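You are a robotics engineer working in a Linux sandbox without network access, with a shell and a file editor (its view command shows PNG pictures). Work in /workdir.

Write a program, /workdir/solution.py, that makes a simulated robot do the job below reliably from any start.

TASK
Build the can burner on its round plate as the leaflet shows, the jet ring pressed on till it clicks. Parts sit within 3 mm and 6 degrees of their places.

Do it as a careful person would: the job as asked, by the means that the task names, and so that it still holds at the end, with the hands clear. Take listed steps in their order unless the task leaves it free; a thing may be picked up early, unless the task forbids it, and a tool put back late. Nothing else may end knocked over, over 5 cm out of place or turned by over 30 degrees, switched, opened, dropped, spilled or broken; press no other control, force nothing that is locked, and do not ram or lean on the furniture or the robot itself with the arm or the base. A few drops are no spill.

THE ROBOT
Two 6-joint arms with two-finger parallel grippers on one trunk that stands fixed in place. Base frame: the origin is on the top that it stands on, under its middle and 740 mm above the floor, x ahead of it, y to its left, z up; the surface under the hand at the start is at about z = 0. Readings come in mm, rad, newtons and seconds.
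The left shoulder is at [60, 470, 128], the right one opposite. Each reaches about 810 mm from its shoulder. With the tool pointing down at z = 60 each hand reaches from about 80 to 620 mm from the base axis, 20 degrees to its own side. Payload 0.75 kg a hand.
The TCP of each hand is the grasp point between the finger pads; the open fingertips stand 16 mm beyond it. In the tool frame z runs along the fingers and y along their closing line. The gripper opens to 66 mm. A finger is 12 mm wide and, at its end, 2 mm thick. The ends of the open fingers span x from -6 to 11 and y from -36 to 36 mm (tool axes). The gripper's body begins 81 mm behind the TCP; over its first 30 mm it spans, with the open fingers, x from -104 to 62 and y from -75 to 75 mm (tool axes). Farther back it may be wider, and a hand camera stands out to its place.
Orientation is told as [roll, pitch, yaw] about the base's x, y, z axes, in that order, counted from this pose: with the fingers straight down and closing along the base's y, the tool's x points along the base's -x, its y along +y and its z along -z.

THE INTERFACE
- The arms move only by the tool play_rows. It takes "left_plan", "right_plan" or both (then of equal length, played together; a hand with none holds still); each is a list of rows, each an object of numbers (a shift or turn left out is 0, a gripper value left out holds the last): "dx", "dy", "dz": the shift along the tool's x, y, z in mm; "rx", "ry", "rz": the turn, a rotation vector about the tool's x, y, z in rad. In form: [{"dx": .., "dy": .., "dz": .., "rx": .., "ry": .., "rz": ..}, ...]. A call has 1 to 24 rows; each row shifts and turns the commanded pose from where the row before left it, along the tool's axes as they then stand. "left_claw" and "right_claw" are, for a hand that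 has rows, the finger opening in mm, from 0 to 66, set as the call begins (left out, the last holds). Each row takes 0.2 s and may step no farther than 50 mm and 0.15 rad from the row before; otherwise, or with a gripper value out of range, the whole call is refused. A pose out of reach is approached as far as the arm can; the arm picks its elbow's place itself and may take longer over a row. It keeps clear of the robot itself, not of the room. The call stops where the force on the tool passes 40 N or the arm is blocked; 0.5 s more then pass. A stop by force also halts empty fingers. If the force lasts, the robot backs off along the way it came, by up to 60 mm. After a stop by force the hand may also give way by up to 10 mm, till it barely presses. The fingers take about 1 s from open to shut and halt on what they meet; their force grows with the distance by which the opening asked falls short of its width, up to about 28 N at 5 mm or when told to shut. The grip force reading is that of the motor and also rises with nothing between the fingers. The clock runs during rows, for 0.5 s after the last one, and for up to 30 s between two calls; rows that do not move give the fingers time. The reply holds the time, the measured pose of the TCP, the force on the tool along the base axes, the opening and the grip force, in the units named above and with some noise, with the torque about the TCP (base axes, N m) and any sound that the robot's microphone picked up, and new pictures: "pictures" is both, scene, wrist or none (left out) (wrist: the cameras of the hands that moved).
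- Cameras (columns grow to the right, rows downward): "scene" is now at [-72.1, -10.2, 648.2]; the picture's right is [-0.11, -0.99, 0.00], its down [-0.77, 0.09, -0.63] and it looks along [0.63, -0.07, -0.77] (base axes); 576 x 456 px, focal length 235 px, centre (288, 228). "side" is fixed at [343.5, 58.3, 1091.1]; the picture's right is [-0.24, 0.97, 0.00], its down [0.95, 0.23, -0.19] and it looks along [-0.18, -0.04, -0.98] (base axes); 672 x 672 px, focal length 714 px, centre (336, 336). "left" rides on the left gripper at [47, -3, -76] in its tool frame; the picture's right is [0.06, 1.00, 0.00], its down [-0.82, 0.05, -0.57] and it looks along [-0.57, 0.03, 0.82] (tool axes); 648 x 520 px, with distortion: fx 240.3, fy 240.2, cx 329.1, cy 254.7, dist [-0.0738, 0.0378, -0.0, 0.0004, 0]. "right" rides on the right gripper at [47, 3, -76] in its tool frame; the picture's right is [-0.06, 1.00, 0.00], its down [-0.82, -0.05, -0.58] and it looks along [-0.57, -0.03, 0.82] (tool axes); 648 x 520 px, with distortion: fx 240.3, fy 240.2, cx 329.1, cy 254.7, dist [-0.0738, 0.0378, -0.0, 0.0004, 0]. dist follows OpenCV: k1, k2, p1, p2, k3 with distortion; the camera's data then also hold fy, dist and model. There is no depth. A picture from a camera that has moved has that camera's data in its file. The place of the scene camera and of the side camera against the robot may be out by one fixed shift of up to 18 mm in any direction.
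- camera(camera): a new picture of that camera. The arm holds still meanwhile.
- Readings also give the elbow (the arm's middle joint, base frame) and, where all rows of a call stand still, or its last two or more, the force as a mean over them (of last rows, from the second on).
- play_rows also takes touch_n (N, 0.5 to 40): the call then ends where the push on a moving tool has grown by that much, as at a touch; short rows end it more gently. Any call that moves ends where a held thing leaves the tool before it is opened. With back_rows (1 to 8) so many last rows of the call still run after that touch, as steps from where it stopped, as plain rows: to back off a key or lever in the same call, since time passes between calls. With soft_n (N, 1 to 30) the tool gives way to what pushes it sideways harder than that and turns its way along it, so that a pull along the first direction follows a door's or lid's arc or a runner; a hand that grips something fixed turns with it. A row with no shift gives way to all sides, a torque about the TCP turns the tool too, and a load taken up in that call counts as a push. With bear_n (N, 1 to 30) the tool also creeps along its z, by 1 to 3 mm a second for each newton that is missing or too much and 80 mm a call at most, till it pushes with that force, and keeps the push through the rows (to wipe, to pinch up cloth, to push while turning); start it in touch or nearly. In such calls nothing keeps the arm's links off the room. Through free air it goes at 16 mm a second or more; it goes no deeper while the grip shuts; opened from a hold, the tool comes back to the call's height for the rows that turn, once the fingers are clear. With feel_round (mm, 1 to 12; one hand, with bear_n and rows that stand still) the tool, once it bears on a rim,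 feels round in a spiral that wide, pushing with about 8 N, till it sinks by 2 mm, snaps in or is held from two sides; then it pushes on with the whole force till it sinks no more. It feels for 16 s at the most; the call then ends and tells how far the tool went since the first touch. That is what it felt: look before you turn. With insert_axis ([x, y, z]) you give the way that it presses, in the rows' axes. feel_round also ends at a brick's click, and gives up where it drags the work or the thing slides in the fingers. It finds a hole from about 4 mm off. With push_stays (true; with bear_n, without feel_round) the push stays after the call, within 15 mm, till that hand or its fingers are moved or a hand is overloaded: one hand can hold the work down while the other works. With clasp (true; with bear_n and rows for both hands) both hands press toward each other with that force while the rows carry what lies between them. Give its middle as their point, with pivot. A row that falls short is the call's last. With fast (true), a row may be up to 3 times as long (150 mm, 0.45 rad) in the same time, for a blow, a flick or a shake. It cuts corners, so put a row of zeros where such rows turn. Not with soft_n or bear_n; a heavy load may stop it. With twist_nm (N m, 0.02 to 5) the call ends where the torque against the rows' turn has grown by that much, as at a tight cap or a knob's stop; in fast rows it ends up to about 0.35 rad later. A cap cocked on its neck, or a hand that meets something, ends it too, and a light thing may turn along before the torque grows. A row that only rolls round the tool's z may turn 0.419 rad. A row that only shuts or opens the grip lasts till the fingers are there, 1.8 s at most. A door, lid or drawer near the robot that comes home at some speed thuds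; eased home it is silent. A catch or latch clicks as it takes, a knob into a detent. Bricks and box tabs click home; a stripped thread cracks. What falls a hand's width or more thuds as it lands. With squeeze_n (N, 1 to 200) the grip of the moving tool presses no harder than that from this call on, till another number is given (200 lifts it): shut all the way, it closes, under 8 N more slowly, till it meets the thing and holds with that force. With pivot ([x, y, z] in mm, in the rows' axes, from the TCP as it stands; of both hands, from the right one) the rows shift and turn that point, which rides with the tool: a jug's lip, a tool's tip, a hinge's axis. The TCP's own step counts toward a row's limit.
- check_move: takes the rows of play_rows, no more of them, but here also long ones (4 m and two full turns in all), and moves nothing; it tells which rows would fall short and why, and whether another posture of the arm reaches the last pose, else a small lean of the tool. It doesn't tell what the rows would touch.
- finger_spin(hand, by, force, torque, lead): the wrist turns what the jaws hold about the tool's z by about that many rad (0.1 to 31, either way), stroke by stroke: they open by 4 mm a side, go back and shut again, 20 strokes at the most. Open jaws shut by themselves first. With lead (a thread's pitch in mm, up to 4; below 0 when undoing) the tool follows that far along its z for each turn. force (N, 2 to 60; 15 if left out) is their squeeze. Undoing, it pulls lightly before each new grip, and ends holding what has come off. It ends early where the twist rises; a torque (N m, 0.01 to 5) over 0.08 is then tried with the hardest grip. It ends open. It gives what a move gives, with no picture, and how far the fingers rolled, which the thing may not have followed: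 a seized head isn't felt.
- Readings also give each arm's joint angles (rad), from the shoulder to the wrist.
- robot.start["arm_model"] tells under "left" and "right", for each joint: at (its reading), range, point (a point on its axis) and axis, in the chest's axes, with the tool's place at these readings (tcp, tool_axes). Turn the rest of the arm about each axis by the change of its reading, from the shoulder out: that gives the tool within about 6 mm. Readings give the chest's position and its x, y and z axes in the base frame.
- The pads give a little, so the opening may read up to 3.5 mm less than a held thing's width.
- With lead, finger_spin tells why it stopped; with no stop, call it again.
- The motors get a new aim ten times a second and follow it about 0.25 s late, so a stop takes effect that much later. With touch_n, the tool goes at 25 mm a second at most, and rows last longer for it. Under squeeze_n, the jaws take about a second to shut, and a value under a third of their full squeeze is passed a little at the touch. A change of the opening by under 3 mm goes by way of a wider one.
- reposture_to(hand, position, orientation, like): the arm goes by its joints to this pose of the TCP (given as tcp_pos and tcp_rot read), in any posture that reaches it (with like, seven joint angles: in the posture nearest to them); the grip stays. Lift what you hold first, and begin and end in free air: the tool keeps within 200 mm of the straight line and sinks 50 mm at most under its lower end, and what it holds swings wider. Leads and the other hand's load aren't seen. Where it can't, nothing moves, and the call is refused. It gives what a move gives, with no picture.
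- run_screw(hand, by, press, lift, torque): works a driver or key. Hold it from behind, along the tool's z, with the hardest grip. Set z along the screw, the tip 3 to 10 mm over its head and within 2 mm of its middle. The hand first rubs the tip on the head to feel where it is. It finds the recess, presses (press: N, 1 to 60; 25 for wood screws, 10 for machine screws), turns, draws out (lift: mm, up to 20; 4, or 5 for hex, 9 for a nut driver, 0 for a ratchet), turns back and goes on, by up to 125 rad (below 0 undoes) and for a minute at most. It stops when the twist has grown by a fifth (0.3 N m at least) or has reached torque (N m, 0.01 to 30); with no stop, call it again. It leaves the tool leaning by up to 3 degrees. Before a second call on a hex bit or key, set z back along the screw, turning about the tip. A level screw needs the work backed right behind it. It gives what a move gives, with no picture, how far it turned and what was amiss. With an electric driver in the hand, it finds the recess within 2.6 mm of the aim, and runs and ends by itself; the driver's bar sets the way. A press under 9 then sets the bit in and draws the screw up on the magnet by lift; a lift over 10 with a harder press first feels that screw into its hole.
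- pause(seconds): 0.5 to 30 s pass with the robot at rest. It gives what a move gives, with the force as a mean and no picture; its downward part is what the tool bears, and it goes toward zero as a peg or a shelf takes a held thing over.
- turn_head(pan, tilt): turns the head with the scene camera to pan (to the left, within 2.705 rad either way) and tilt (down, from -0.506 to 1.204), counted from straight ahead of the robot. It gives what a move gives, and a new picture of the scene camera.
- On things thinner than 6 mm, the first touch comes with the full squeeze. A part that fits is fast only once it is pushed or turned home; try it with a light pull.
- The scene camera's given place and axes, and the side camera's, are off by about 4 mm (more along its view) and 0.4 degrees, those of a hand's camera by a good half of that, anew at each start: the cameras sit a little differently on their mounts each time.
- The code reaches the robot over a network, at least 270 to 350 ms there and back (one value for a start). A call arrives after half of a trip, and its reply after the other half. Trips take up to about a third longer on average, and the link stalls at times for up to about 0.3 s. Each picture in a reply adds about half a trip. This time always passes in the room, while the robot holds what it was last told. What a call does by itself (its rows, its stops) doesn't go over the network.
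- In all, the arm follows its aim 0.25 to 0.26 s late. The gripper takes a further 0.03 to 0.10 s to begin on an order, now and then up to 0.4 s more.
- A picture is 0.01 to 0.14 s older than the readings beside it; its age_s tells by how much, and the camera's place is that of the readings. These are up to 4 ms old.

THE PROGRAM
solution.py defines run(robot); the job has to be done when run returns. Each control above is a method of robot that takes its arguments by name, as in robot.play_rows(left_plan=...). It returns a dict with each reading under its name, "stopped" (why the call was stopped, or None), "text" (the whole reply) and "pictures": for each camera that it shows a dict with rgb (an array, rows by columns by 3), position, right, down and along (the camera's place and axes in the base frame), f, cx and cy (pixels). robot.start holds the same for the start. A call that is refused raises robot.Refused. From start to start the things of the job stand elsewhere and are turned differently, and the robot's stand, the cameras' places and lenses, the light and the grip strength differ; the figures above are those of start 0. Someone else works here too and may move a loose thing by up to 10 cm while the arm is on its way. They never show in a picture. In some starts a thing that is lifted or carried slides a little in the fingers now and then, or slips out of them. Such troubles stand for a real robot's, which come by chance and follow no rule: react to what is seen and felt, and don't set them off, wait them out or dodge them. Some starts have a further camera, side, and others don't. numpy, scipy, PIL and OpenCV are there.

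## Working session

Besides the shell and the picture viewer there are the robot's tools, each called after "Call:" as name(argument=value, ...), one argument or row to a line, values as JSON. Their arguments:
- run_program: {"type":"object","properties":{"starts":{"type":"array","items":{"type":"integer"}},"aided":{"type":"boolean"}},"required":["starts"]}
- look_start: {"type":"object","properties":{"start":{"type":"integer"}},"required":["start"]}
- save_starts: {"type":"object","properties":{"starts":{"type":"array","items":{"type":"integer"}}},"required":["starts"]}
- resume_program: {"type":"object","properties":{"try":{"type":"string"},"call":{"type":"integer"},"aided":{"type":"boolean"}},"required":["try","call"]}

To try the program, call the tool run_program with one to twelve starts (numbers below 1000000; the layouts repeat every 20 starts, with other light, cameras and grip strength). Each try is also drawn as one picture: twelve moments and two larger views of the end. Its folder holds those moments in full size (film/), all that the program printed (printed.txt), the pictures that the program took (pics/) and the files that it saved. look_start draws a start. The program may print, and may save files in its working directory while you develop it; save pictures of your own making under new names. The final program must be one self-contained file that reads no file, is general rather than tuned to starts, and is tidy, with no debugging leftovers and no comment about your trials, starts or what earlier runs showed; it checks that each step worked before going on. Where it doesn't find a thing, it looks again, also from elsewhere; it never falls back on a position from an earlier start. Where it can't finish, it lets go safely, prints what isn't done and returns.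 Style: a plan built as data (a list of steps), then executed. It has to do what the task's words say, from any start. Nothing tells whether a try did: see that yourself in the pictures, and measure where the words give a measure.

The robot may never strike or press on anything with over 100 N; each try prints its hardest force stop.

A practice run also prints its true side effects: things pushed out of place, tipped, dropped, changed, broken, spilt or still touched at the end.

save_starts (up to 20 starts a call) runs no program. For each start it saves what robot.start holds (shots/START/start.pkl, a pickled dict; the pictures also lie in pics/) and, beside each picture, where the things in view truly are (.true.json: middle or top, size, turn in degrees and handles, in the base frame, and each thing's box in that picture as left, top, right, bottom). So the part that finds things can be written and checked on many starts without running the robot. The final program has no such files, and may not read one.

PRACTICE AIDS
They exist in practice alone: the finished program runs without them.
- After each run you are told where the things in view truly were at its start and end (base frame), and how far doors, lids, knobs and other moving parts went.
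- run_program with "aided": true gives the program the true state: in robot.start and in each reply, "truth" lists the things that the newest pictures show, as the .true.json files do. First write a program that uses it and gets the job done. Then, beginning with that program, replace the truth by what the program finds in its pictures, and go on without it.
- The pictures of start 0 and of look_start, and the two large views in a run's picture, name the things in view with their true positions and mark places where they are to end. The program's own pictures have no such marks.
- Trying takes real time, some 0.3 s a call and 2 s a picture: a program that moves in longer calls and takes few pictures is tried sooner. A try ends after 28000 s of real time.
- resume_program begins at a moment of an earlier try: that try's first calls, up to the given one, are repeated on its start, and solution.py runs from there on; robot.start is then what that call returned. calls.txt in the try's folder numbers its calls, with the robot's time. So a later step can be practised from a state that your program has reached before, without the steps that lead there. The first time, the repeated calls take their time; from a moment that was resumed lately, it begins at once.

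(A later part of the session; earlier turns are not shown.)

```bash
cd /workdir && cat src/a_head.py src/c_vision.py src/d_arm.py
```

```text
"""Builds the can burner on its plate in the leaflet's order.

The head camera finds the parts roughly. Each hand's camera then measures them by
fitting their known edges, and guides every grasp and every insertion. Lengths are
in mm, angles in rad, and a pose is a 4 x 4 matrix.
"""
from contextlib import suppress
from dataclasses import dataclass
from itertools import product

import cv2
import numpy as np
from numpy.linalg import inv, norm
from scipy.optimize import least_squares
from scipy.spatial.transform import Rotation

DEG = np.pi / 180
UP = np.array([0, 0, 1.0])


class Trouble(Exception):
    """A move or a check did not come out as it should."""


# ---------------------------------------------------------------- geometry

def twist(vector):
    """The pose for a shift and a rotation vector, six numbers in all."""
    pose = np.eye(4)
    pose[:3, :3] = cv2.Rodrigues(np.array(vector[3:], float))[0]
    pose[:3, 3] = vector[:3]
    return pose


def untwist(pose):
    return np.r_[pose[:3, 3], Rotation.from_matrix(pose[:3, :3]).as_rotvec()]


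def shift(x=0.0, y=0.0, z=0.0):
    return twist((x, y, z, 0, 0, 0))


def turn(x=0.0, y=0.0, z=0.0):
    return twist((0, 0, 0, x, y, z))


def apply(pose, points):
    return points @ pose[:3, :3].T + pose[:3, 3]


def unit(vectors):
    return vectors / (norm(vectors, axis=-1, keepdims=True) + 1e-12)


def tilt_of(pose):
    return np.arccos(np.clip(pose[2, 2], -1, 1))


def yaw_of(pose):
    return np.arctan2(pose[1, 0] - pose[0, 1], pose[0, 0] + pose[1, 1])


def apart(pose, other):
    return norm(pose[:2, 3] - other[:2, 3])


def levelled(pose):
    return shift(*pose[:3, 3]) @ turn(z=yaw_of(pose))


def pointing(yaw, lean):
    """Fingers down, turned by yaw, their tips leaning away from the camera's side."""
    return turn(z=yaw) @ turn(y=np.pi - lean)


@dataclass
class Block:
    """An obstacle: a box that stands on its pose, widened all round by a radius."""
    pose: np.ndarray
    size: tuple
    radius: float = 0.0

    def distance(self, points):
        half = np.array(self.size) / 2
        beyond = np.abs(apply(inv(self.pose), points) - (0, 0, half[2])) - half
        aside = norm(np.maximum(beyond[:, :2], 0), axis=1) - self.radius
        return np.hypot(np.maximum(aside, 0), np.maximum(beyond[:, 2], 0))
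# ---------------------------------------------------------------- vision

DIRECTIONS = 8
WIDE, NARROW = (7, 4, 2.5, 1.5), (3.5, 2, 1.5)
LOOSE = (15, 15, 6, 0.2, 0.2, 0.1)
COLOURS = {  # logarithms of red / green, blue / green and brightness, and their spreads
    "black": ((0.08, -0.07, -2.0), (0.2, 0.27, 0.7)),
    "blue": ((-0.05, 0.25, -1.2), (0.22, 0.35, 0.8)),
    "brass": ((0.35, -1.0, -0.35), (0.19, 0.32, 0.7)),
    "copper": ((0.58, -0.52, -0.9), (0.18, 0.26, 0.9)),
    "red": ((0.75, -0.12, -1.2), (0.32, 0.25, 0.9)),
    "sheet brass": ((0.41, -1.05, -0.65), (0.19, 0.34, 0.6)),
    "silver": ((0.04, -0.02, -0.25), (0.11, 0.14, 0.6)),
    "slate": ((0.0, 0.04, -0.8), (0.11, 0.14, 0.5)),
    "steel": ((0.12, -0.14, -0.65), (0.15, 0.17, 0.4)),
}


class View:
    """One picture with its camera's pose, and with what stands in its way."""

    def __init__(self, picture):
        self.rgb = np.asarray(picture["rgb"])
        self.image = cv2.GaussianBlur(self.rgb.astype(np.float32), (0, 0), 0.7)
        self.focal = np.array([picture["f"], picture.get("fy", picture["f"])])
        self.middle = np.array([picture["cx"], picture["cy"]])
        self.lens = picture.get("dist", (0, 0, 0, 0, 0))
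        axes = np.array([picture[key] for key in ("right", "down", "along")]).T
        self.pose = twist([*picture["position"], *Rotation.from_matrix(axes).as_rotvec()])
        self.clear = np.zeros(self.rgb.shape[:2], np.uint8)
        self.clear[4:-4, 4:-4] = 1
        self.blockers = []
        self.grain = 0.6 + 2 * np.median(norm(np.diff(self.image[::4], axis=1), axis=2))
        self.maps = {}
        self.light = np.percentile(self.image[::4, ::4, 1], 85)

    def project(self, points):
        local = apply(inv(self.pose), points)
        x, y = np.clip(local[:, :2] / np.maximum(local[:, 2:], 1), -4, 4).T
        k1, k2, p1, p2, _ = self.lens
        r2 = x * x + y * y
        gain = 1 + k1 * r2 + k2 * r2 * r2 + 2 * p1 * y + 2 * p2 * x
        return np.c_[x * gain + p2 * r2, y * gain + p1 * r2] * self.focal + self.middle

    def cells(self, points):
        """The rows and the columns of these points, kept within the picture."""
        pixels = np.clip(self.project(points.reshape(-1, 3)) + 0.5, 0, np.array(self.clear.shape[::-1]) - 1)
        return tuple(pixels.astype(int).T[::-1].reshape(2, *points.shape[:-1]))

    def eye(self, pose):
        return (inv(pose) @ self.pose)[:3, 3]

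    def shows(self, shape, pose, points):
        """Which of these points of a shape the picture should show."""
        placed = apply(pose, points)
        shown = self.clear[self.cells(placed)] > 0
        for other, where in [(shape, pose), *self.blockers]:
            shown[shown] = ~other.hides(apply(inv(where), placed[shown]), self.eye(where))
        return shown

    def shown_edges(self, shape, pose):
        edges = shape.edges(self.eye(pose))
        return edges[self.shows(shape, pose, edges[:, :3])]

    def trace(self, edges, pose):
        """The pixels of these edges, and their normals in the picture."""
        pixels = self.project(apply(pose, edges[:, :3]))
        along = unit(self.project(apply(pose, edges[:, :3] + 0.1 * edges[:, 3:])) - pixels)
        return pixels, along[:, ::-1] * (-1, 1)

    def crossings(self, pixels, normals, reach):
        """The edges that cross each normal: how far off they lie, and how plain they are (0..1)."""
        steps = np.arange(-reach - 1, reach + 1.01, 0.5)
        grid = pixels[:, None] + steps[:, None] * normals[:, None]
        aside = (normals[:, ::-1] * (1, -1))[:, None]
        lanes = [cv2.remap(self.image, (grid + k * aside).astype(np.float32), None, cv2.INTER_CUBIC,
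                           borderMode=cv2.BORDER_REPLICATE) for k in (-1, 0, 1)]
        profile = sum(lanes) / 3
        slope = norm(profile[:, 2:] - profile[:, :-2], axis=2)
        skew = norm(lanes[2] - lanes[0], axis=2)[:, 2:-2] / 2
        before, here, after = slope[:, :-2], slope[:, 1:-1], slope[:, 2:]
        peak = (here > before) & (here >= after)
        offsets = steps[2:-2] + peak * (before - after) / np.minimum(before - 2 * here + after, -1e-6) / 4
        return offsets, peak * self.plainness(here, skew)

    def likeness(self, colour, values):
        red, green, blue = np.moveaxis(np.log(values + 6.0), -1, 0)
        tones = np.stack([red - green, blue - green, green - np.log(self.light + 6)], axis=-1)
        middle, spread = COLOURS[colour]
        return np.exp(-np.square((tones - middle) / spread).sum(-1) / 2)

    def colour_match(self, shape, pose):
        """How well the picture has a shape's colours where it should (0..1)."""
        shown = [(colour, points[self.shows(shape, pose, points)]) for colour, points in shape.paint]
        return np.concatenate([self.likeness(colour, self.image[self.cells(apply(pose, points))])
                               for colour, points in shown] + [[0]]).mean()

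    def plainness(self, slope, skew):
        return slope ** 2 / (slope ** 2 + (2.5 * skew) ** 2 + self.grain * slope + self.grain ** 2)

    def edge_maps(self, slack):
        """For each direction, how plainly an edge runs within slack pixels of each pixel."""
        if slack not in self.maps:
            dx, dy = (cv2.Scharr(self.image, -1, k, 1 - k, scale=1 / 32) for k in (1, 0))
            xx, xy, yy = (dx * dx).sum(2), (dx * dy).sum(2), (dy * dy).sum(2)
            angles = np.arange(DIRECTIONS, dtype=np.float32) * np.float32(np.pi / DIRECTIONS)
            slopes = [np.sqrt(np.abs(xx * cos * cos + 2 * xy * cos * sin + yy * sin * sin))
                      for cos, sin in zip(np.cos(angles), np.sin(angles))]
            kernel = np.ones((2 * slack - 1,) * 2, np.uint8)
            self.maps[slack] = np.array([
                cv2.dilate(cv2.GaussianBlur(self.plainness(slope, slopes[k - DIRECTIONS // 2]),
                                            (0, 0), 0.8), kernel) for k, slope in enumerate(slopes)])
        return self.maps[slack]


@dataclass
class Sighting:
    """A fitted pose; quality is the share of the expected edges that the pictures confirm."""
    pose: np.ndarray
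    quality: float = 0.0
    points: int = 0
    information: np.ndarray = None

    @property
    def evidence(self):
        return (self.quality - 0.2) * self.points


def fit(shape, views, guess, spread, reaches=WIDE, start=None):
    """Moves a shape till its edges lie on those in the views; spread is the doubt about guess."""
    pose = guess if start is None else start
    prior = np.diag(1 / np.square(spread))
    for reach in reaches:
        if reach in (reaches[0], reaches[-2]):
            shown = [(view, view.shown_edges(shape, pose)) for view in views]
        found = []
        for view, edges in shown:
            if len(edges) > 10:
                pixels, normals = view.trace(edges, pose)
                slopes = [((view.project(apply(pose @ twist(1e-4 * way), edges[:, :3])) - pixels)
                           * normals).sum(1) * 1e4 for way in np.eye(6)]
                found.append((np.transpose(slopes), *view.crossings(pixels, normals, reach)))
        if not found:
            return Sighting(guess)
        slopes, offsets, plainness = map(np.vstack, zip(*found))
        rows = np.arange(len(slopes))
        away, step = untwist(inv(guess) @ pose), np.zeros(6)
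        for width in reach * np.array([1, 0.8, 0.6, 0.5, 0.5]):
            trust = plainness / (1 + ((offsets - (slopes @ step)[:, None]) / width) ** 2) ** 2
            best = trust.argmax(1)
            weighted = slopes.T * trust[rows, best] / (1 + width) ** 2
            information = weighted @ slopes
            step = np.linalg.solve(information + prior, weighted @ offsets[rows, best] - prior @ away)
        pose = pose @ twist(step)
    hits = plainness * np.exp(-(offsets - (slopes @ step)[:, None]) ** 2)
    return Sighting(pose, hits.max(1).mean(), len(rows), information)


def lattice(reach, spacing):
    """Shifts in even steps, out to a reach along each axis."""
    steps = [np.arange(-(far // spacing), far // spacing + 1) * spacing for far in reach]
    return np.stack(np.meshgrid(*steps, indexing="ij"), axis=-1).reshape(-1, 3)


def slide(shape, view, pose, shifts, slack=2):
    """Tries a shape at each of the shifts, and returns the one that suits the picture best."""
    edges = view.shown_edges(shape, pose)
    if len(edges) < 30 or shape.edge_on(view.eye(pose)):
        return Sighting(pose)
    edges = edges[::len(edges) // 110 + 1]
    normals = view.trace(edges, pose)[1]
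    directions = np.round(np.arctan2(normals[:, 1], normals[:, 0]) * DIRECTIONS / np.pi).astype(int)
    cells = view.cells(apply(pose, edges[:, :3]) + shifts[:, None])
    scores = view.edge_maps(slack)[(directions % DIRECTIONS, *cells)].mean(1)
    return Sighting(shift(*shifts[scores.argmax()]) @ pose, scores.max(), len(edges))


def best_of(sightings):
    return max(sightings, key=lambda sighting: sighting.evidence)


def search(shape, view, guesses, shifts, spread, keep=4):
    """The best fit of a shape at any of the shifts from the guessed poses, the likeliest one first."""
    first, *others = (slide(shape, view, guess, shifts) for guess in guesses)
    others.sort(key=lambda sighting: -sighting.quality)
    return best_of(fit(shape, [view], found.pose, spread) for found in [first, *others[:keep]])


def refine(shape, view, pose):
    """Fits a shape that lies near this pose, trying it tipped a little each way."""
    for reach in (11, 4):
        guesses = [pose @ shift(*shape.centre) @ turn(*np.multiply(way, 0.6 * reach / shape.bound))
                   @ shift(*-shape.centre) for way in ((0, 0), (1, 0), (-1, 0), (0, 1), (0, -1))]
        seen = search(shape, view, guesses, lattice((reach, reach, reach / 2), reach / 7), LOOSE)
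        pose = seen.pose
    return seen


def polish(shape, views, guess, spread, hops, start=None):
    """Fits a shape, then again from poses a hop away, for as long as that gives a better fit."""
    best = fit(shape, views, guess, spread, start=start)
    for _ in range(3):
        other = best_of(fit(shape, views, guess, spread, NARROW, best.pose @ twist(sign * np.array(hop)))
                        for hop, sign in product(hops, (-1, 1)))
        if other.evidence < best.evidence + 4:
            break
        best = other
    return best
# ---------------------------------------------------------------- arms

UPPER_ARM, FOREARM, HAND, LONGEST, CRANK = 305.85, 300.0, 199.7, 599.0, 0.19595
GIVE = np.array([5, 5, 3, 20, 20, 20]) * 1e-6  # rad per N mm of torque
LOWEST = np.array([-2.9, -1.7, 0.52, -2.6, 0.2, -2.9])
HIGHEST = np.array([2.9, 1.17, 2.9, 2.6, 2.12, 2.9])
CAMERA_MOUNTS = {"left": twist((46.925, -2.872, -77.054, -0.4905, -0.4616, 1.4596)),
                 "right": twist((46.937, 2.928, -75.855, -0.4689, -0.4983, 1.5743))}
FINGER_OUTLINE = np.array([(-26, 5, -58), (-17.5, 3, -30), (-2, -0.7, 16.5), (9.5, -0.7, 16.5),
                           (9.5, 2.5, 16.5), (19, 22, -30), (22, 60, -38), (-26, 60, -70)])
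FULLY_OPEN = 66.0
ASTRAY = np.repeat((35, 0.15), 3)
FREE, TOUCHING = (0.4, 0.6, 0, 0, 0.7, 0), (0.3, 0, 0, 0, 0.4, 0)


class Arm:
    """One arm. Its poses are true ones: the motors' readings plus the calibrated offsets."""

    def __init__(self, robot, side):
        self.robot, self.side = robot, side
        self.sign = 1 if side == "left" else -1
        self.shoulder = np.array([60.0, 470.0 * self.sign, 128.1])
        self.home = shift(310, 400 * self.sign, 220) @ pointing(-20 * DEG * self.sign, 0)
        self.mount = CAMERA_MOUNTS[side]
        self.offsets, self.trim = np.zeros(6), np.zeros(6)
        self.opening, self.clicks, self.halted = FULLY_OPEN, 0, False
        self.load = self.held = self.width = None
        self.read(robot.start)
        self.command = self.forward(self.motors)
        self.aim = self.anchor = self.angles
        self.focus, self.push = np.zeros(3), 0.0

    @property
    def angles(self):
        return self.motors + self.offsets

    @property
    def tool(self):
        return self.forward(self.angles)

    @property
    def lost_load(self):
        return self.load is not None and self.opening < max(self.width - 6, 0.5)

    def forward(self, angles):
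        swing, lift, elbow, roll, bend, spin = angles
        return (twist((*self.shoulder, 0, 0, swing)) @ turn(y=lift + CRANK)
                @ twist((0, 0, UPPER_ARM, 0, elbow - CRANK, 0)) @ twist((0, 0, FOREARM, 0, 0, roll))
                @ turn(y=bend) @ twist((0, 0, HAND, 0, 0, spin)))

    def inverse(self, pose):
        x, y, z = pose[:3, 3] - HAND * pose[:3, 2] - self.shoulder
        cosine = (x * x + y * y + z * z - UPPER_ARM ** 2 - FOREARM ** 2) / (2 * UPPER_ARM * FOREARM)
        fold = np.arccos(np.clip(cosine, -1, 1))
        lift = np.arctan2(np.hypot(x, y), z) - np.arctan2(np.sin(fold), UPPER_ARM / FOREARM + cosine)
        swing = np.arctan2(y, x)
        wrist = turn(y=-lift - fold) @ turn(z=-swing) @ pose
        return np.array([swing, lift - CRANK, fold + CRANK, np.arctan2(wrist[1, 2], wrist[0, 2]),
                         tilt_of(wrist), np.arctan2(wrist[2, 1], -wrist[2, 0])])

    def span(self, pose):
        """The wrist's level way from the shoulder, and the least and most length that it may have.

        The least keeps the elbow over the arm's own foot, clear of the wall on the left.
        """
        wrist = pose[:3, 3] - HAND * pose[:3, 2] - self.shoulder
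        back = 30 / max(-unit(wrist[:2])[1], 0.55) if self.side == "left" else 150
        drop = np.sqrt(UPPER_ARM ** 2 - back ** 2) - wrist[2]
        least = np.sqrt(max(FOREARM ** 2 - drop ** 2, 0)) - back
        return wrist[:2], max(least, 120), np.sqrt(LONGEST ** 2 - wrist[2] ** 2)

    def nearest(self, pose):
        """The joint angles for a pose, moved level into reach if need be."""
        way, least, most = self.span(pose)
        return self.inverse(shift(*unit(way) * np.clip(norm(way), least, most) - way) @ pose)

    def room(self, pose):
        """How far the tightest joint is from its end at this pose; below 0 it is out of reach."""
        angles = self.inverse(pose) - self.offsets
        way, least, _ = self.span(pose)
        return min((angles - LOWEST).min(), (HIGHEST - angles).min(), (norm(way) - least) / 60)

    def bearing(self, point):
        return np.arctan2(point[1] - self.shoulder[1], point[0] - self.shoulder[0])

    def sees_edge_on(self, shape, held):
        return shape.edge_on((inv(held) @ self.mount)[:3, 3])

    def read(self, reply):
        self.reply = reply
        self.clicks += "heard: snap" in reply.get("text", "")
        self.opening = reply.get(f"{self.side}_gripper_width", self.opening)
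        picture = (reply.get("pictures") or {}).get(self.side)
        if picture is None:
            rotation = Rotation.from_euler("xyz", reply[f"{self.side}_tcp_rot"]).as_rotvec()
            self.motors = self.inverse(twist([*reply[f"{self.side}_tcp_pos"], *rotation]) @ turn(y=np.pi))
            return
        self.view = View(picture)
        self.motors = self.inverse(self.view.pose @ inv(CAMERA_MOUNTS[self.side]))
        self.view.pose = self.tool @ self.mount
        self.view.clear[470:] = 0
        for sign in (-1, 1):
            outline = apply(self.tool, (FINGER_OUTLINE + (0, self.opening / 2, 0)) * (1, sign, 1))
            cv2.fillPoly(self.view.clear, [self.view.project(outline).astype(np.int32)], 0)

    def lead(self, angles, heading):
        """How far the motors' aim must lie beyond these angles, against weight and friction."""
        out = np.sin(angles[1] + CRANK)
        sag = np.array([0, -4 - 12 * out, -6, 0, -1, 0])
        play = np.array([1.2 + 1.2 * out, 5 + 10 * abs(out), 2, 1.5, 2, 1.5])
        return self.trim + (sag + heading * play) / 1000

    def levers(self):
        """How the focus moves with each joint, in mm per rad."""
        moved = [apply(self.forward(self.angles + 1e-4 * joint), self.focus) for joint in np.eye(6)]
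        return (moved - apply(self.tool, self.focus)).T * 1e4

    def correction(self, angles):
        """The turns of base, shoulder and wrist that bring the focus to where these angles put it."""
        miss = apply(self.forward(angles), self.focus) - apply(self.tool, self.focus)
        return np.linalg.lstsq(self.levers() * (1, 1, 0, 0, 1, 0), miss, rcond=0.05)[0]

    def follow(self, path, opening=None, look=False, learn=0, push=0.0, rest=2, **options):
        """Plays a list of joint angles, in the end pushing down with push newtons.

        A share (learn) of the miss at its end trims later moves.
        """
        rows = []
        for angles, force in zip(path, np.linspace(self.push, push, len(path) + 1)[1:]):
            self.anchor = np.clip(self.anchor, angles - 0.004, angles + 0.004)
            heading = (angles - self.anchor) / 0.004
            if abs(path[-1][0] - self.angles[0]) < 0.015:
                heading[0] = np.clip(self.correction(path[-1])[0] / 0.002, -1, 1)
            lead = self.lead(angles, heading) - force * GIVE * self.levers()[2]
            rows += self.rows_to(self.forward(angles - self.offsets + lead))
            self.aim, self.push = angles, force
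        rows += [{}] * rest
        if opening is not None:
            options[f"{self.side}_claw"] = float(min(opening, FULLY_OPEN))
        while rows:
            options[f"{self.side}_plan"], rows = rows[:24], rows[24:]
            if look and not rows:
                options["pictures"] = "wrist"
            self.read(self.robot.play_rows(**options))
            self.check_arrival(ended=not rows)
        if self.lost_load:
            raise Trouble(f"the {self.load.name} slipped out of the fingers")
        if len(path):
            self.trim[0] /= 2
            self.trim += np.clip(self.correction(self.aim), -0.02, 0.02) * learn

    def rows_to(self, command):
        """The rows that take the commanded pose to this one."""
        whole = untwist(inv(self.command) @ command)
        rows = []
        for remaining in range(int(max(norm(whole[:3]) / 48, norm(whole[3:]) / 0.145)) + 1, 0, -1):
            step = untwist(inv(self.command) @ command) / remaining
            rows.append(dict(zip(("dx", "dy", "dz", "rx", "ry", "rz"), step.tolist())))
            self.command = self.command @ twist(step)
        return rows

    def straight(self, start, end, pace):
        """Joint angles along the straight way between two poses, pace mm apart."""
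        whole = untwist(inv(start) @ end)
        count = int(max(norm(whole[:3]), 200 * norm(whole[3:])) / pace) + 1
        return [self.nearest(start @ twist(whole * (k + 1) / count)) for k in range(count)]

    @staticmethod
    def sweep(start, end, fineness=1):
        """Joint angles in even steps between two postures."""
        count = int((np.abs(end - start) / (0.06, 0.06, 0.1, 0.11, 0.11, 0.11)).max() * fineness) + 1
        return np.linspace(start, end, count + 1)[1:]

    def move(self, pose, pace=8.0, **options):
        self.follow(self.straight(self.forward(self.aim), pose, pace), **options)

    def set_fingers(self, opening, **options):
        self.follow([], opening, rest=6, **options)

    def look(self):
        self.read(self.robot.camera(camera=self.side))

    def reset(self):
        """Goes home by the joints, which also makes the commanded pose known."""
        orientation = Rotation.from_matrix((self.home @ turn(y=np.pi))[:3, :3]).as_euler("xyz")
        self.read(self.robot.reposture_to(hand=self.side, position=self.home[:3, 3].tolist(),
                                          orientation=orientation.tolist(),
                                          like=np.insert(self.inverse(self.home), 2, 0).tolist()))
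        self.command, self.aim, self.trim = self.home, self.angles, np.zeros(6)
        self.halted = False
        self.check_arrival()

    def check_arrival(self, ended=True):
        """Raises Trouble if the last call was stopped, or if the move has ended far from its aim."""
        astray = ended and norm(untwist(inv(self.tool) @ self.forward(self.aim)) / ASTRAY) > 1
        if self.reply["stopped"] or astray:
            self.command, self.aim = self.forward(self.motors), self.angles
            self.trim, self.push, self.halted = np.zeros(6), 0, True
            raise Trouble(f"the {self.side} arm stopped: {self.reply['stopped'] or 'short of its aim'}")
```

```bash
cd /workdir && cat src/e_parts.py src/f_bench.py src/g_find.py
```

```text
# ---------------------------------------------------------------- the kit

@dataclass
class Grip:
    cost: float
    held: np.ndarray        # the part's pose in the tool's frame
    width: float
    depth: float            # how far the fingertips go down beside the part
    push: float = 0.0       # the force with which they bear on what the part lies on

    @property
    def opening(self):
        return min(FULLY_OPEN, self.width + 20)


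@dataclass(eq=False)
class Part:
    name: str
    shape: Shape
    seat: np.ndarray        # its place in the plate's frame
    entry: float            # the height over that place at which it meets its guide,
    caught: float           # under which it can no longer leave the guide,
    slack: float            # and at which it is let go
    width: float            # its width where it is gripped
    tips: float             # the height of the fingertips over its underside
    offsets: tuple = (0,)   # how far from its middle it may be gripped
    reversible: bool = False

    def grips(self, leans):
        """The ways to hold it from above with the hand at these leans (degrees)."""
        found = []
        for degrees, offset in product(leans, self.offsets):
            lean = degrees * DEG
            height = self.tips + 5 * (np.cos(lean) + abs(np.sin(lean)))
            tool = shift(0, -offset, height) @ pointing(90 * DEG, lean) @ shift(-2.5, 0, -11)
            found.append(Grip((abs(degrees - 15) + offset) / 15, inv(tool), self.width,
                              self.shape.size[2] - self.tips))
        return sorted(found, key=lambda grip: grip.cost)

    def same_as(self, pose):
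        """This pose, and the one turned end for end if the part may go in either way."""
        return [pose] + [pose @ shift(z=self.shape.size[2]) @ turn(x=np.pi)] * self.reversible


PLATE = Plate()
BOARD_SIZE = (300, 760, 9)
BOARD = rectangle(*BOARD_SIZE)
LEAFLET = rectangle(297, 420)
LEAFLET_FROM_BOARD = shift(173) @ turn(y=-63 * DEG) @ shift(148.5)
CUP = Part("blue fuel cup", Round(
    [(0, 0), (25, 0), (27, 1.9), (27, 9.6), (25.6, 9.6), (25.6, 16), (25, 18), (24.5, 18),
     (24.3, 2.5), (0, 2.5)], (2, 3, 6, 8),
    [("blue", 27, 6), ("silver", 8, 2.5), ("silver", 17, 2.5), ("silver", 24, 12)]),
    shift(z=8), entry=4, caught=2.5, slack=1, width=51, tips=10)
WICK = Part("black felt wick", Round(
    [(18.3, 0), (22.8, 1.7), (22.8, 25), (19.6, 26), (18.3, 23), (19, 1)], (0, 1, 2, 3),
    [("black", 22.8, 7), ("black", 22.8, 18), ("black", 21, 26), ("black", 17.9, 18)]),
    shift(z=11), entry=15, caught=9, slack=3, width=45, tips=14.5, reversible=True)
WALL = Part("copper inner wall", Round(
    [(16.1, 0), (17.3, 1), (17.3, 34), (15.8, 34), (16.6, 0.5)], (0, 1, 2, 3),
    [("copper", 17.4, 8), ("copper", 17.4, 24), ("copper", 16.7, 33.5), ("copper", 15.7, 28)]),
    shift(z=11), entry=26, caught=14, slack=5, width=35, tips=23.5, reversible=True)
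RING = Part("red jet ring", Round(
    [(26, 0), (27.5, 0), (27.5, 22), (20.1, 30.1), (15.45, 30.1), (15.45, 28), (26, 21)], (1, 2, 3, 4),
    [("red", 27.5, 7), ("red", 27.5, 15), ("silver", 24, 26), ("silver", 18, 30.2)]),
    shift(z=18.3), entry=19, caught=6.2, slack=4.5, width=55, tips=9)
PLUG = Part("brass filler plug", Round(
    [(0, 0), (13, 0), (15, 3), (15, 7.3), (18.5, 7.3), (18.5, 9.4), (7.05, 9.4), (7.05, 19.7),
     (0, 19.7)], (1, 4, 5, 6, 7),
    [("brass", 15.5, 9.5), ("brass", 11, 9.5), ("brass", 4, 19.8)]),
    shift(z=41.5), entry=7.5, caught=3.5, slack=1, width=14, tips=10.5)
STEEL = Part("steel pot support", Support("steel", notch_up=True),
             shift(z=9), entry=13, caught=5, slack=1, width=2, tips=62, offsets=(0, 14, 28))
BRASS = Part("brass pot support", Support("sheet brass", notch_up=False),
             shift(z=9) @ turn(z=90 * DEG), entry=20, caught=3.5, slack=1, width=2, tips=62,
             offsets=(17, 27, 37))
KIT = (CUP, WICK, WALL, RING, PLUG, STEEL, BRASS)
LEG_GRIPS = [  # across a leg of a fallen support: deep, or with the fingertips on what it lies on
    Grip(cost + push, inv(shift(0, y, z) @ pointing(0, lean * DEG) @ shift(-2.5, 0, depth - 16)),
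         18, depth + 4, push)
    for (depth, push), (cost, z), lean, y
    in product(((9, 0), (1, 7)), enumerate((38, 23, 8)), (-90, 90), (-46, 46))]
GUIDES = {WICK: CUP, WALL: WICK, RING: CUP, PLUG: RING}
# ---------------------------------------------------------------- the bench

ROOMY = 17.0
LINE_OF_SIGHT = np.array([-0.24, 0, 0.97])
CALIBRATION_VIEWS = [(210, 0, 12), (165, 45, 25), (165, -45, 5), (150, 0, 32), (150, -20, 18)]


def whitened(sighting, view):
    """A function from the pose expected in the camera's frame to its miss in standard deviations."""
    doubt = inv(sighting.information + 1e-4 * np.eye(6)) + np.diag(np.square([0.25] * 3 + [0.002] * 3))
    scale, back = inv(np.linalg.cholesky(doubt)), inv(sighting.pose) @ view.pose
    return lambda expected: scale @ untwist(back @ expected)


def find_plate(view, near):
    """Fits the plate in a hand's picture, from a rough pose."""
    def varied(pose, heights, yaws):
        return [pose @ twist((0, 0, z, 0, 0, yaw * DEG)) for z, yaw in product(heights, yaws)]

    guesses = varied(levelled(near), (0, -12, 12), (0, -8, 8))
    rough = best_of(slide(PLATE, view, guess, lattice((60, 60, 0), 4), slack=4) for guess in guesses).pose
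    guesses = varied(rough, (0, -8, 8), (0, -4, 4, -8, 8, -12, 12))
    spread = (15, 15, 15, 0.06, 0.06, 0.1)
    rough = search(PLATE, view, guesses, lattice((10, 10, 0), 1.6), spread).pose
    return polish(PLATE, [view], levelled(rough), spread, np.diag(spread)[3:] * 0.7, rough)


class Bench:
    """What is known of the things on the table, and how to move and look among them."""

    def __init__(self, robot):
        self.robot = robot
        self.arms = [Arm(robot, "left"), Arm(robot, "right")]
        self.plate = shift(300)
        self.board = Block(self.plate, BOARD_SIZE)
        self.leaflet = Block(shift(700), (440, 3000, 300))
        self.head_error = shift()
        self.racks = {}
        self.loose = {}
        self.built = {}

    def fixtures(self):
        trunk = [Block(shift(), (0, 0, 65), 55), Block(shift(), (0, 0, 400), 40)]
        feet = [Block(shift(*arm.shoulder[:2]), (0, 0, 60), 100) for arm in self.arms]
        return [*trunk, *feet, self.leaflet]

    def floors(self):
        return [Block(shift(z=-100), (3000, 3000, 100)), self.board, Block(self.plate, (0, 0, 8), 64)]

    def things(self, without=None):
        """The shapes and poses of the parts that lie about, are built in or are held."""
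        places = {**self.loose, **{part: self.plate @ pose for part, pose in self.built.items()},
                  **{arm.load: arm.tool @ arm.held for arm in self.arms if arm.load}}
        return [(part.shape, pose) for part, pose in places.items() if part is not without]

    def obstacles(self, without=None):
        slots = [Block(self.plate @ turn(z=k * 90 * DEG) @ shift(46), (26, 9, PLATE.TOP)) for k in range(4)]
        racks = [Block(pose, (16, 125, 14)) for pose in self.racks.values()]
        return self.fixtures() + slots + racks + [shape.block(pose) for shape, pose in self.things(without)]

    def surroundings(self, arm):
        """All that a hand keeps clear of, with room for the other hand to go down."""
        other = self.other(arm).tool
        hand = hand_blocks(other) + hand_blocks(shift(z=-40) @ other)
        return self.floors() + self.obstacles(arm.load) + hand

    @staticmethod
    def gaps(poses, spheres, blocks):
        """The narrowest gap to each of the blocks, for spheres that pass through these poses."""
        points = np.vstack([apply(pose, spheres[:, :3]) for pose in poses])
        radii = np.tile(spheres[:, 3], len(poses))
        return np.array([(block.distance(points) - radii).min() for block in blocks])

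    def travel(self, arm, goal, **options):
        """Takes a hand, and the part that it holds, to a pose by the plainest way that is clear."""
        spheres = np.vstack([hand_spheres(arm.opening), hand_spheres(options.get("opening", arm.opening))])
        if arm.load:
            outline = apply(arm.held, arm.load.shape.hull)
            spheres = np.vstack([spheres, np.c_[outline, np.ones(len(outline))]])
        blocks, start, ways = self.surroundings(arm), arm.forward(arm.aim), []
        wanted = np.clip(self.gaps([start, goal], spheres, blocks) + 6, 8, ROOMY)
        for bend, rise in product((0, 70, -70), (0, 15, 30, 50, 75, 100, 130, 170, 220)):
            height = min(start[2, 3], goal[2, 3]) + rise
            first, last = (arm.nearest(shift(z=max(0, height - end[2, 3])) @ end) for end in (start, goal))
            middle = (first + last) / 2
            if bend:
                middle = arm.nearest(shift(bend) @ arm.forward(middle))
            steps = [first, *arm.sweep(first, middle, 3), *arm.sweep(middle, last, 3)]
            lack = np.maximum(wanted - self.gaps([arm.forward(step) for step in steps], spheres, blocks), 0)
            ways.append((5 * (lack ** 2).sum() + rise + 3 * abs(bend), first, middle, last))
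            if lack.max() < 1:
                break
        _, first, middle, last = min(ways, key=lambda way: way[0])
        arm.follow([*arm.straight(start, arm.forward(first), 15), first, *arm.sweep(first, middle),
                    *arm.sweep(middle, last), last, *arm.straight(arm.forward(last), goal, 15)], **options)

    def park(self, arm):
        if not arm.load and norm(arm.tool[:3, 3] - arm.home[:3, 3]) > 40:
            self.travel(arm, arm.home)

    def other(self, arm):
        return self.arms[arm is self.arms[0]]

    def viewpoint(self, arm, point, distance, yaw=0, lean=15):
        """The free pose nearest to this distance, yaw and lean (degrees) from which a hand sees the point."""
        spheres, blocks = hand_spheres(FULLY_OPEN), self.surroundings(arm)
        changes = sorted(product((0, 25, 50, 90), range(-75, 76, 15), range(-63, 36, 7)),
                         key=lambda change: norm(np.divide(change, (5, 3, 1))))
        for farther, more_yaw, more_lean in changes:
            sight = arm.mount[:3, 3] + (distance + farther) * LINE_OF_SIGHT
            pose = (shift(*point) @ pointing(arm.bearing(point) + (yaw + more_yaw) * DEG,
                                             (lean + more_lean) * DEG) @ shift(*-sight))
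            if arm.room(pose) > 0.05 and self.gaps([pose], spheres, blocks).min() > ROOMY + 3:
                return pose
        return arm.home

    def look_at(self, arm, *wish):
        self.travel(arm, self.viewpoint(arm, *wish), opening=FULLY_OPEN, look=True)

    def calibrate(self):
        """Finds each arm's joint offsets and camera mount from its fingers and from the plate."""
        fingers, plates, rough = [], [], self.plate

        def misses(values):
            self.plate = rough @ twist((*values[:2] * 25, 0, 0, 0, values[2] * 0.05))
            for arm, own in zip(self.arms, values[3:].reshape(2, 12)):
                arm.offsets = own[:6] * (0.02, 0.02, 0.02, 0.05, 0.05, 0.05)
                arm.mount = CAMERA_MOUNTS[arm.side] @ twist(own[6:] * np.repeat((1.8, 0.005), 3))
            return np.concatenate(
                [values] + [miss(inv(arm.mount)) for arm, miss in fingers]
                + [miss(inv(arm.forward(motors + arm.offsets) @ arm.mount) @ self.plate)
                   for arm, motors, miss in plates])

        values = np.zeros(27)
        for arm in self.arms:
            for wish in CALIBRATION_VIEWS:
                self.look_at(arm, self.plate[:3, 3], *wish)
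                seen = find_plate(arm.view, self.plate)
                if seen.quality > 0.4:
                    plates.append((arm, arm.motors, whitened(seen, arm.view)))
                own = fit(finger_edges(arm.opening), [arm.view], arm.tool,
                          (2, 2, 2, 0.005, 0.005, 0.005), (14, 9, *WIDE))
                if own.quality > 0.5:
                    fingers.append((arm, whitened(own, arm.view)))
                values = least_squares(misses, values, loss="soft_l1", f_scale=3, max_nfev=10).x
                misses(values)
            if sum(entry[0] is arm for entry in plates) < 3:
                raise Trouble(f"the {arm.side} hand's camera does not see the plate")
            self.park(arm)
        self.head_error = shift(*(self.plate - rough)[:3, 3])
# ---------------------------------------------------------------- finding things

GROUND = np.stack(np.meshgrid(np.arange(0, 600, 2.5), np.arange(-540, 560, 2.5), 0), axis=-1)[:, :, 0]
LEVEL = (10, 10, 0.1, 0.001, 0.001, 0.05)
MAYBE, AS_EXPECTED, LIKELY, SURE = 0.24, 0.28, 0.35, 0.45
SWEEP = [(x, y, 20) for y, x in product((-280, -80, 80, 280), (470, 310, 150))]


def spots(shape, view, blocks):
    """Places clear of the blocks that have a shape's colours and edges all ways round, best first."""
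    height = np.vstack([points for _, points in shape.paint])[:, 2].mean() + 6
    ground = GROUND + (0, 0, height)
    pixels = view.project(ground.reshape(-1, 3)).reshape(*ground.shape[:2], 2)
    plan = cv2.remap(view.image, pixels.astype(np.float32), None, cv2.INTER_LINEAR)
    free = np.all([block.distance(GROUND.reshape(-1, 3)) > 4 for block in blocks], axis=0)
    free = free.reshape(ground.shape[:2]) * view.clear[view.cells(ground)]

    def around(values):
        return cv2.GaussianBlur(values * free, (0, 0), (shape.radius or 40) / 3.3)

    dx, dy = (cv2.Scharr(np.log(plan + 20), -1, k, 1 - k, scale=1 / 32) for k in (1, 0))
    xx, xy, yy = (dx * dx).sum(2), (dx * dy).sum(2), (dy * dy).sum(2)
    xx, xy, yy = (around(term / (xx + yy + 0.01)) for term in (xx, xy, yy))
    score = (xx + yy - np.hypot(xx - yy, 2 * xy)) * around(
        np.max([view.likeness(colour, plan) for colour in dict(shape.paint)], axis=0))
    peaks = (score == cv2.dilate(score, np.ones((21, 21)))) & (score > 0.001)
    return GROUND[peaks][np.argsort(-score[peaks])]


def rating(shape, view, seen):
    """How well both the edges and the colours of a picture bear out a sighting."""
    return seen.quality * np.sqrt(0.1 + view.colour_match(shape, seen.pose))


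def detect(shape, view, blocks, any_way=False, hints=()):
    """Where a shape may be: pairs of a rating and a pose, best first."""
    reach = 20 if shape.radius else 44
    ways = [shape.resting(way) for way in (shape.ways if any_way else [turn()])]
    sightings = []
    for spot in [*hints, *spots(shape, view, blocks)[:10 if any_way else 16]]:
        guesses = [shift(*spot[:2], 6) @ way for way in ways]
        seen = search(shape, view, guesses, lattice((reach, reach, 0), 2), LOOSE, keep=6)
        if any_way and seen.quality > 0.3:
            seen = best_of([seen, refine(shape, view, seen.pose)])
        if seen.points > 70 and not shape.edge_on(view.eye(seen.pose)):
            sightings.append(seen)
    found = [(rating(shape, view, seen), seen.pose) for seen in sightings
             if seen is best_of(rival for rival in sightings if apart(rival.pose, seen.pose) < 10)]
    return sorted(found, key=lambda pair: -pair[0])


class Finder(Bench):
    """Finds the plate and the loose parts."""

    def overview(self, pan=0.0):
        for arm in self.arms:
            self.park(arm)
        view = View(self.robot.turn_head(pan=pan, tilt=1.0)["pictures"]["scene"])
        view.pose = self.head_error @ view.pose
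        return view

    def find_work(self):
        """Finds the plate, and all that stands round it, with the head's camera."""
        for pan in (0.0, 0.3, -0.3):
            view = self.overview(pan)
            found = detect(PLATE, view, self.fixtures(), any_way=True)
            if found and found[0][0] > LIKELY:
                level = shift(*found[0][1][:2, 3], BOARD_SIZE[2]) @ turn(z=yaw_of(found[0][1]))
                self.plate = fit(PLATE, [view], level, LEVEL).pose
                return self.survey(view)
        raise Trouble("the plate is not in sight")

    def survey(self, view):
        """Notes the board under the plate, the leaflet behind it and the parts."""
        board = search(BOARD, view, [shift(*self.plate[:2, 3])], lattice((120, 120, 0), 4), LEVEL).pose
        self.board = Block(board, BOARD_SIZE)
        sheet = slide(LEAFLET, view, board @ LEAFLET_FROM_BOARD, lattice((12, 120, 0), 4)).pose
        self.leaflet = Block(sheet @ shift(z=-200), (310, 470, 206))
        self.take_stock(view)

    def take_stock(self, view):
        """Notes the loose parts that stand upright in a picture. Returns their ratings."""
        view.blockers = [(part.shape, self.plate @ pose) for part, pose in self.built.items()]
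        blocks = self.fixtures() + [Block(self.plate, (0, 0, 8), 68)]
        found = [(score, pose, part) for part in KIT if part not in self.built
                 for score, pose in detect(part.shape, view, blocks)]
        ratings = {}
        for score, pose, part in sorted(found, key=lambda entry: -entry[0]):
            free = all(apart(pose, self.loose[other]) > 28 for other in ratings)
            near = part not in self.loose or apart(pose, self.loose[part]) < 35
            if free and part not in ratings and score > (LIKELY if near else SURE):
                ratings[part], self.loose[part] = score, pose
        return ratings

    def leads(self, part, view, hints=()):
        """Where a picture may show a part, however it lies: pairs of a rating and a pose, best first."""
        others = [(score, self.loose[other]) for other, score in self.take_stock(view).items()
                  if other is not part]
        blocks = self.fixtures() + [Block(self.plate, (0, 0, 8), 24)] * bool(self.built)
        return [(score, pose) for score, pose in detect(part.shape, view, blocks, True, hints)
                if score > max([MAYBE] + [rival for rival, place in others if apart(pose, place) < 28])]

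    def places_for(self, part):
        """Where to look for a part: where it was, else where the head may see it, else everywhere."""
        if part in self.loose:
            yield apply(self.loose.pop(part), part.shape.centre)
        for _, pose in self.leads(part, self.overview())[:2]:
            yield apply(pose, part.shape.centre)
        yield from np.array(SWEEP)

    def locate(self, part):
        """Finds a loose part with a hand's camera. A doubtful place gets a second look from elsewhere."""
        visited = []
        for place in self.places_for(part):
            for _ in range(3):
                visits = sum(norm(place - other) < 30 for other in visited)
                if visits > 1:
                    break
                visited.append(place)
                arm = self.arms[int(place[1] < 0)]
                self.park(self.other(arm))
                yaw = 45 * arm.sign * visits - arm.bearing(place) / DEG / 2
                self.look_at(arm, place, 200 - 30 * visits, yaw, part.shape.best_lean + 10 * visits)
                found = self.leads(part, arm.view, [place])
                if not found:
                    break
                score, pose = found[0]
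                place = apply(pose, part.shape.centre)
                off = norm(place - visited[-1])
                if score > LIKELY and off < 70 or score > AS_EXPECTED and off < 12:
                    self.loose[part] = pose
                    return
        raise Trouble(f"the {part.name} is not to be found")

    def count_parts(self):
        """Makes sure that the whole kit is there, and notes the racks that the supports stand in."""
        self.survey(self.overview())
        for part in KIT:
            if part not in self.loose:
                self.locate(part)
        self.racks = {part: levelled(self.loose[part]) for part in (STEEL, BRASS)}

    def examine(self, arm, part):
        """Measures a loose part in the hand's newest picture."""
        arm.view.blockers = self.things(part)
        if not part.shape.edge_on(arm.view.eye(self.loose[part])):
            seen = refine(part.shape, arm.view, self.loose[part])
            if seen.quality < 0.36:
                raise Trouble(f"the {part.name} is not where it was")
            self.loose[part] = seen.pose

    def follow_plate(self, view):
        """The plate's pose as this view has it."""
        view.blockers = self.things()
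        seen = fit(PLATE, [view], levelled(self.plate), (3, 3, 1.5, 0.004, 0.004, 0.03))
        if seen.quality < 0.42:
            moved = find_plate(view, self.plate)
            seen = moved if moved.quality > seen.quality + 0.12 else seen
        if seen.quality < 0.33:
            raise Trouble("the plate is not where it was")
        return seen.pose
```

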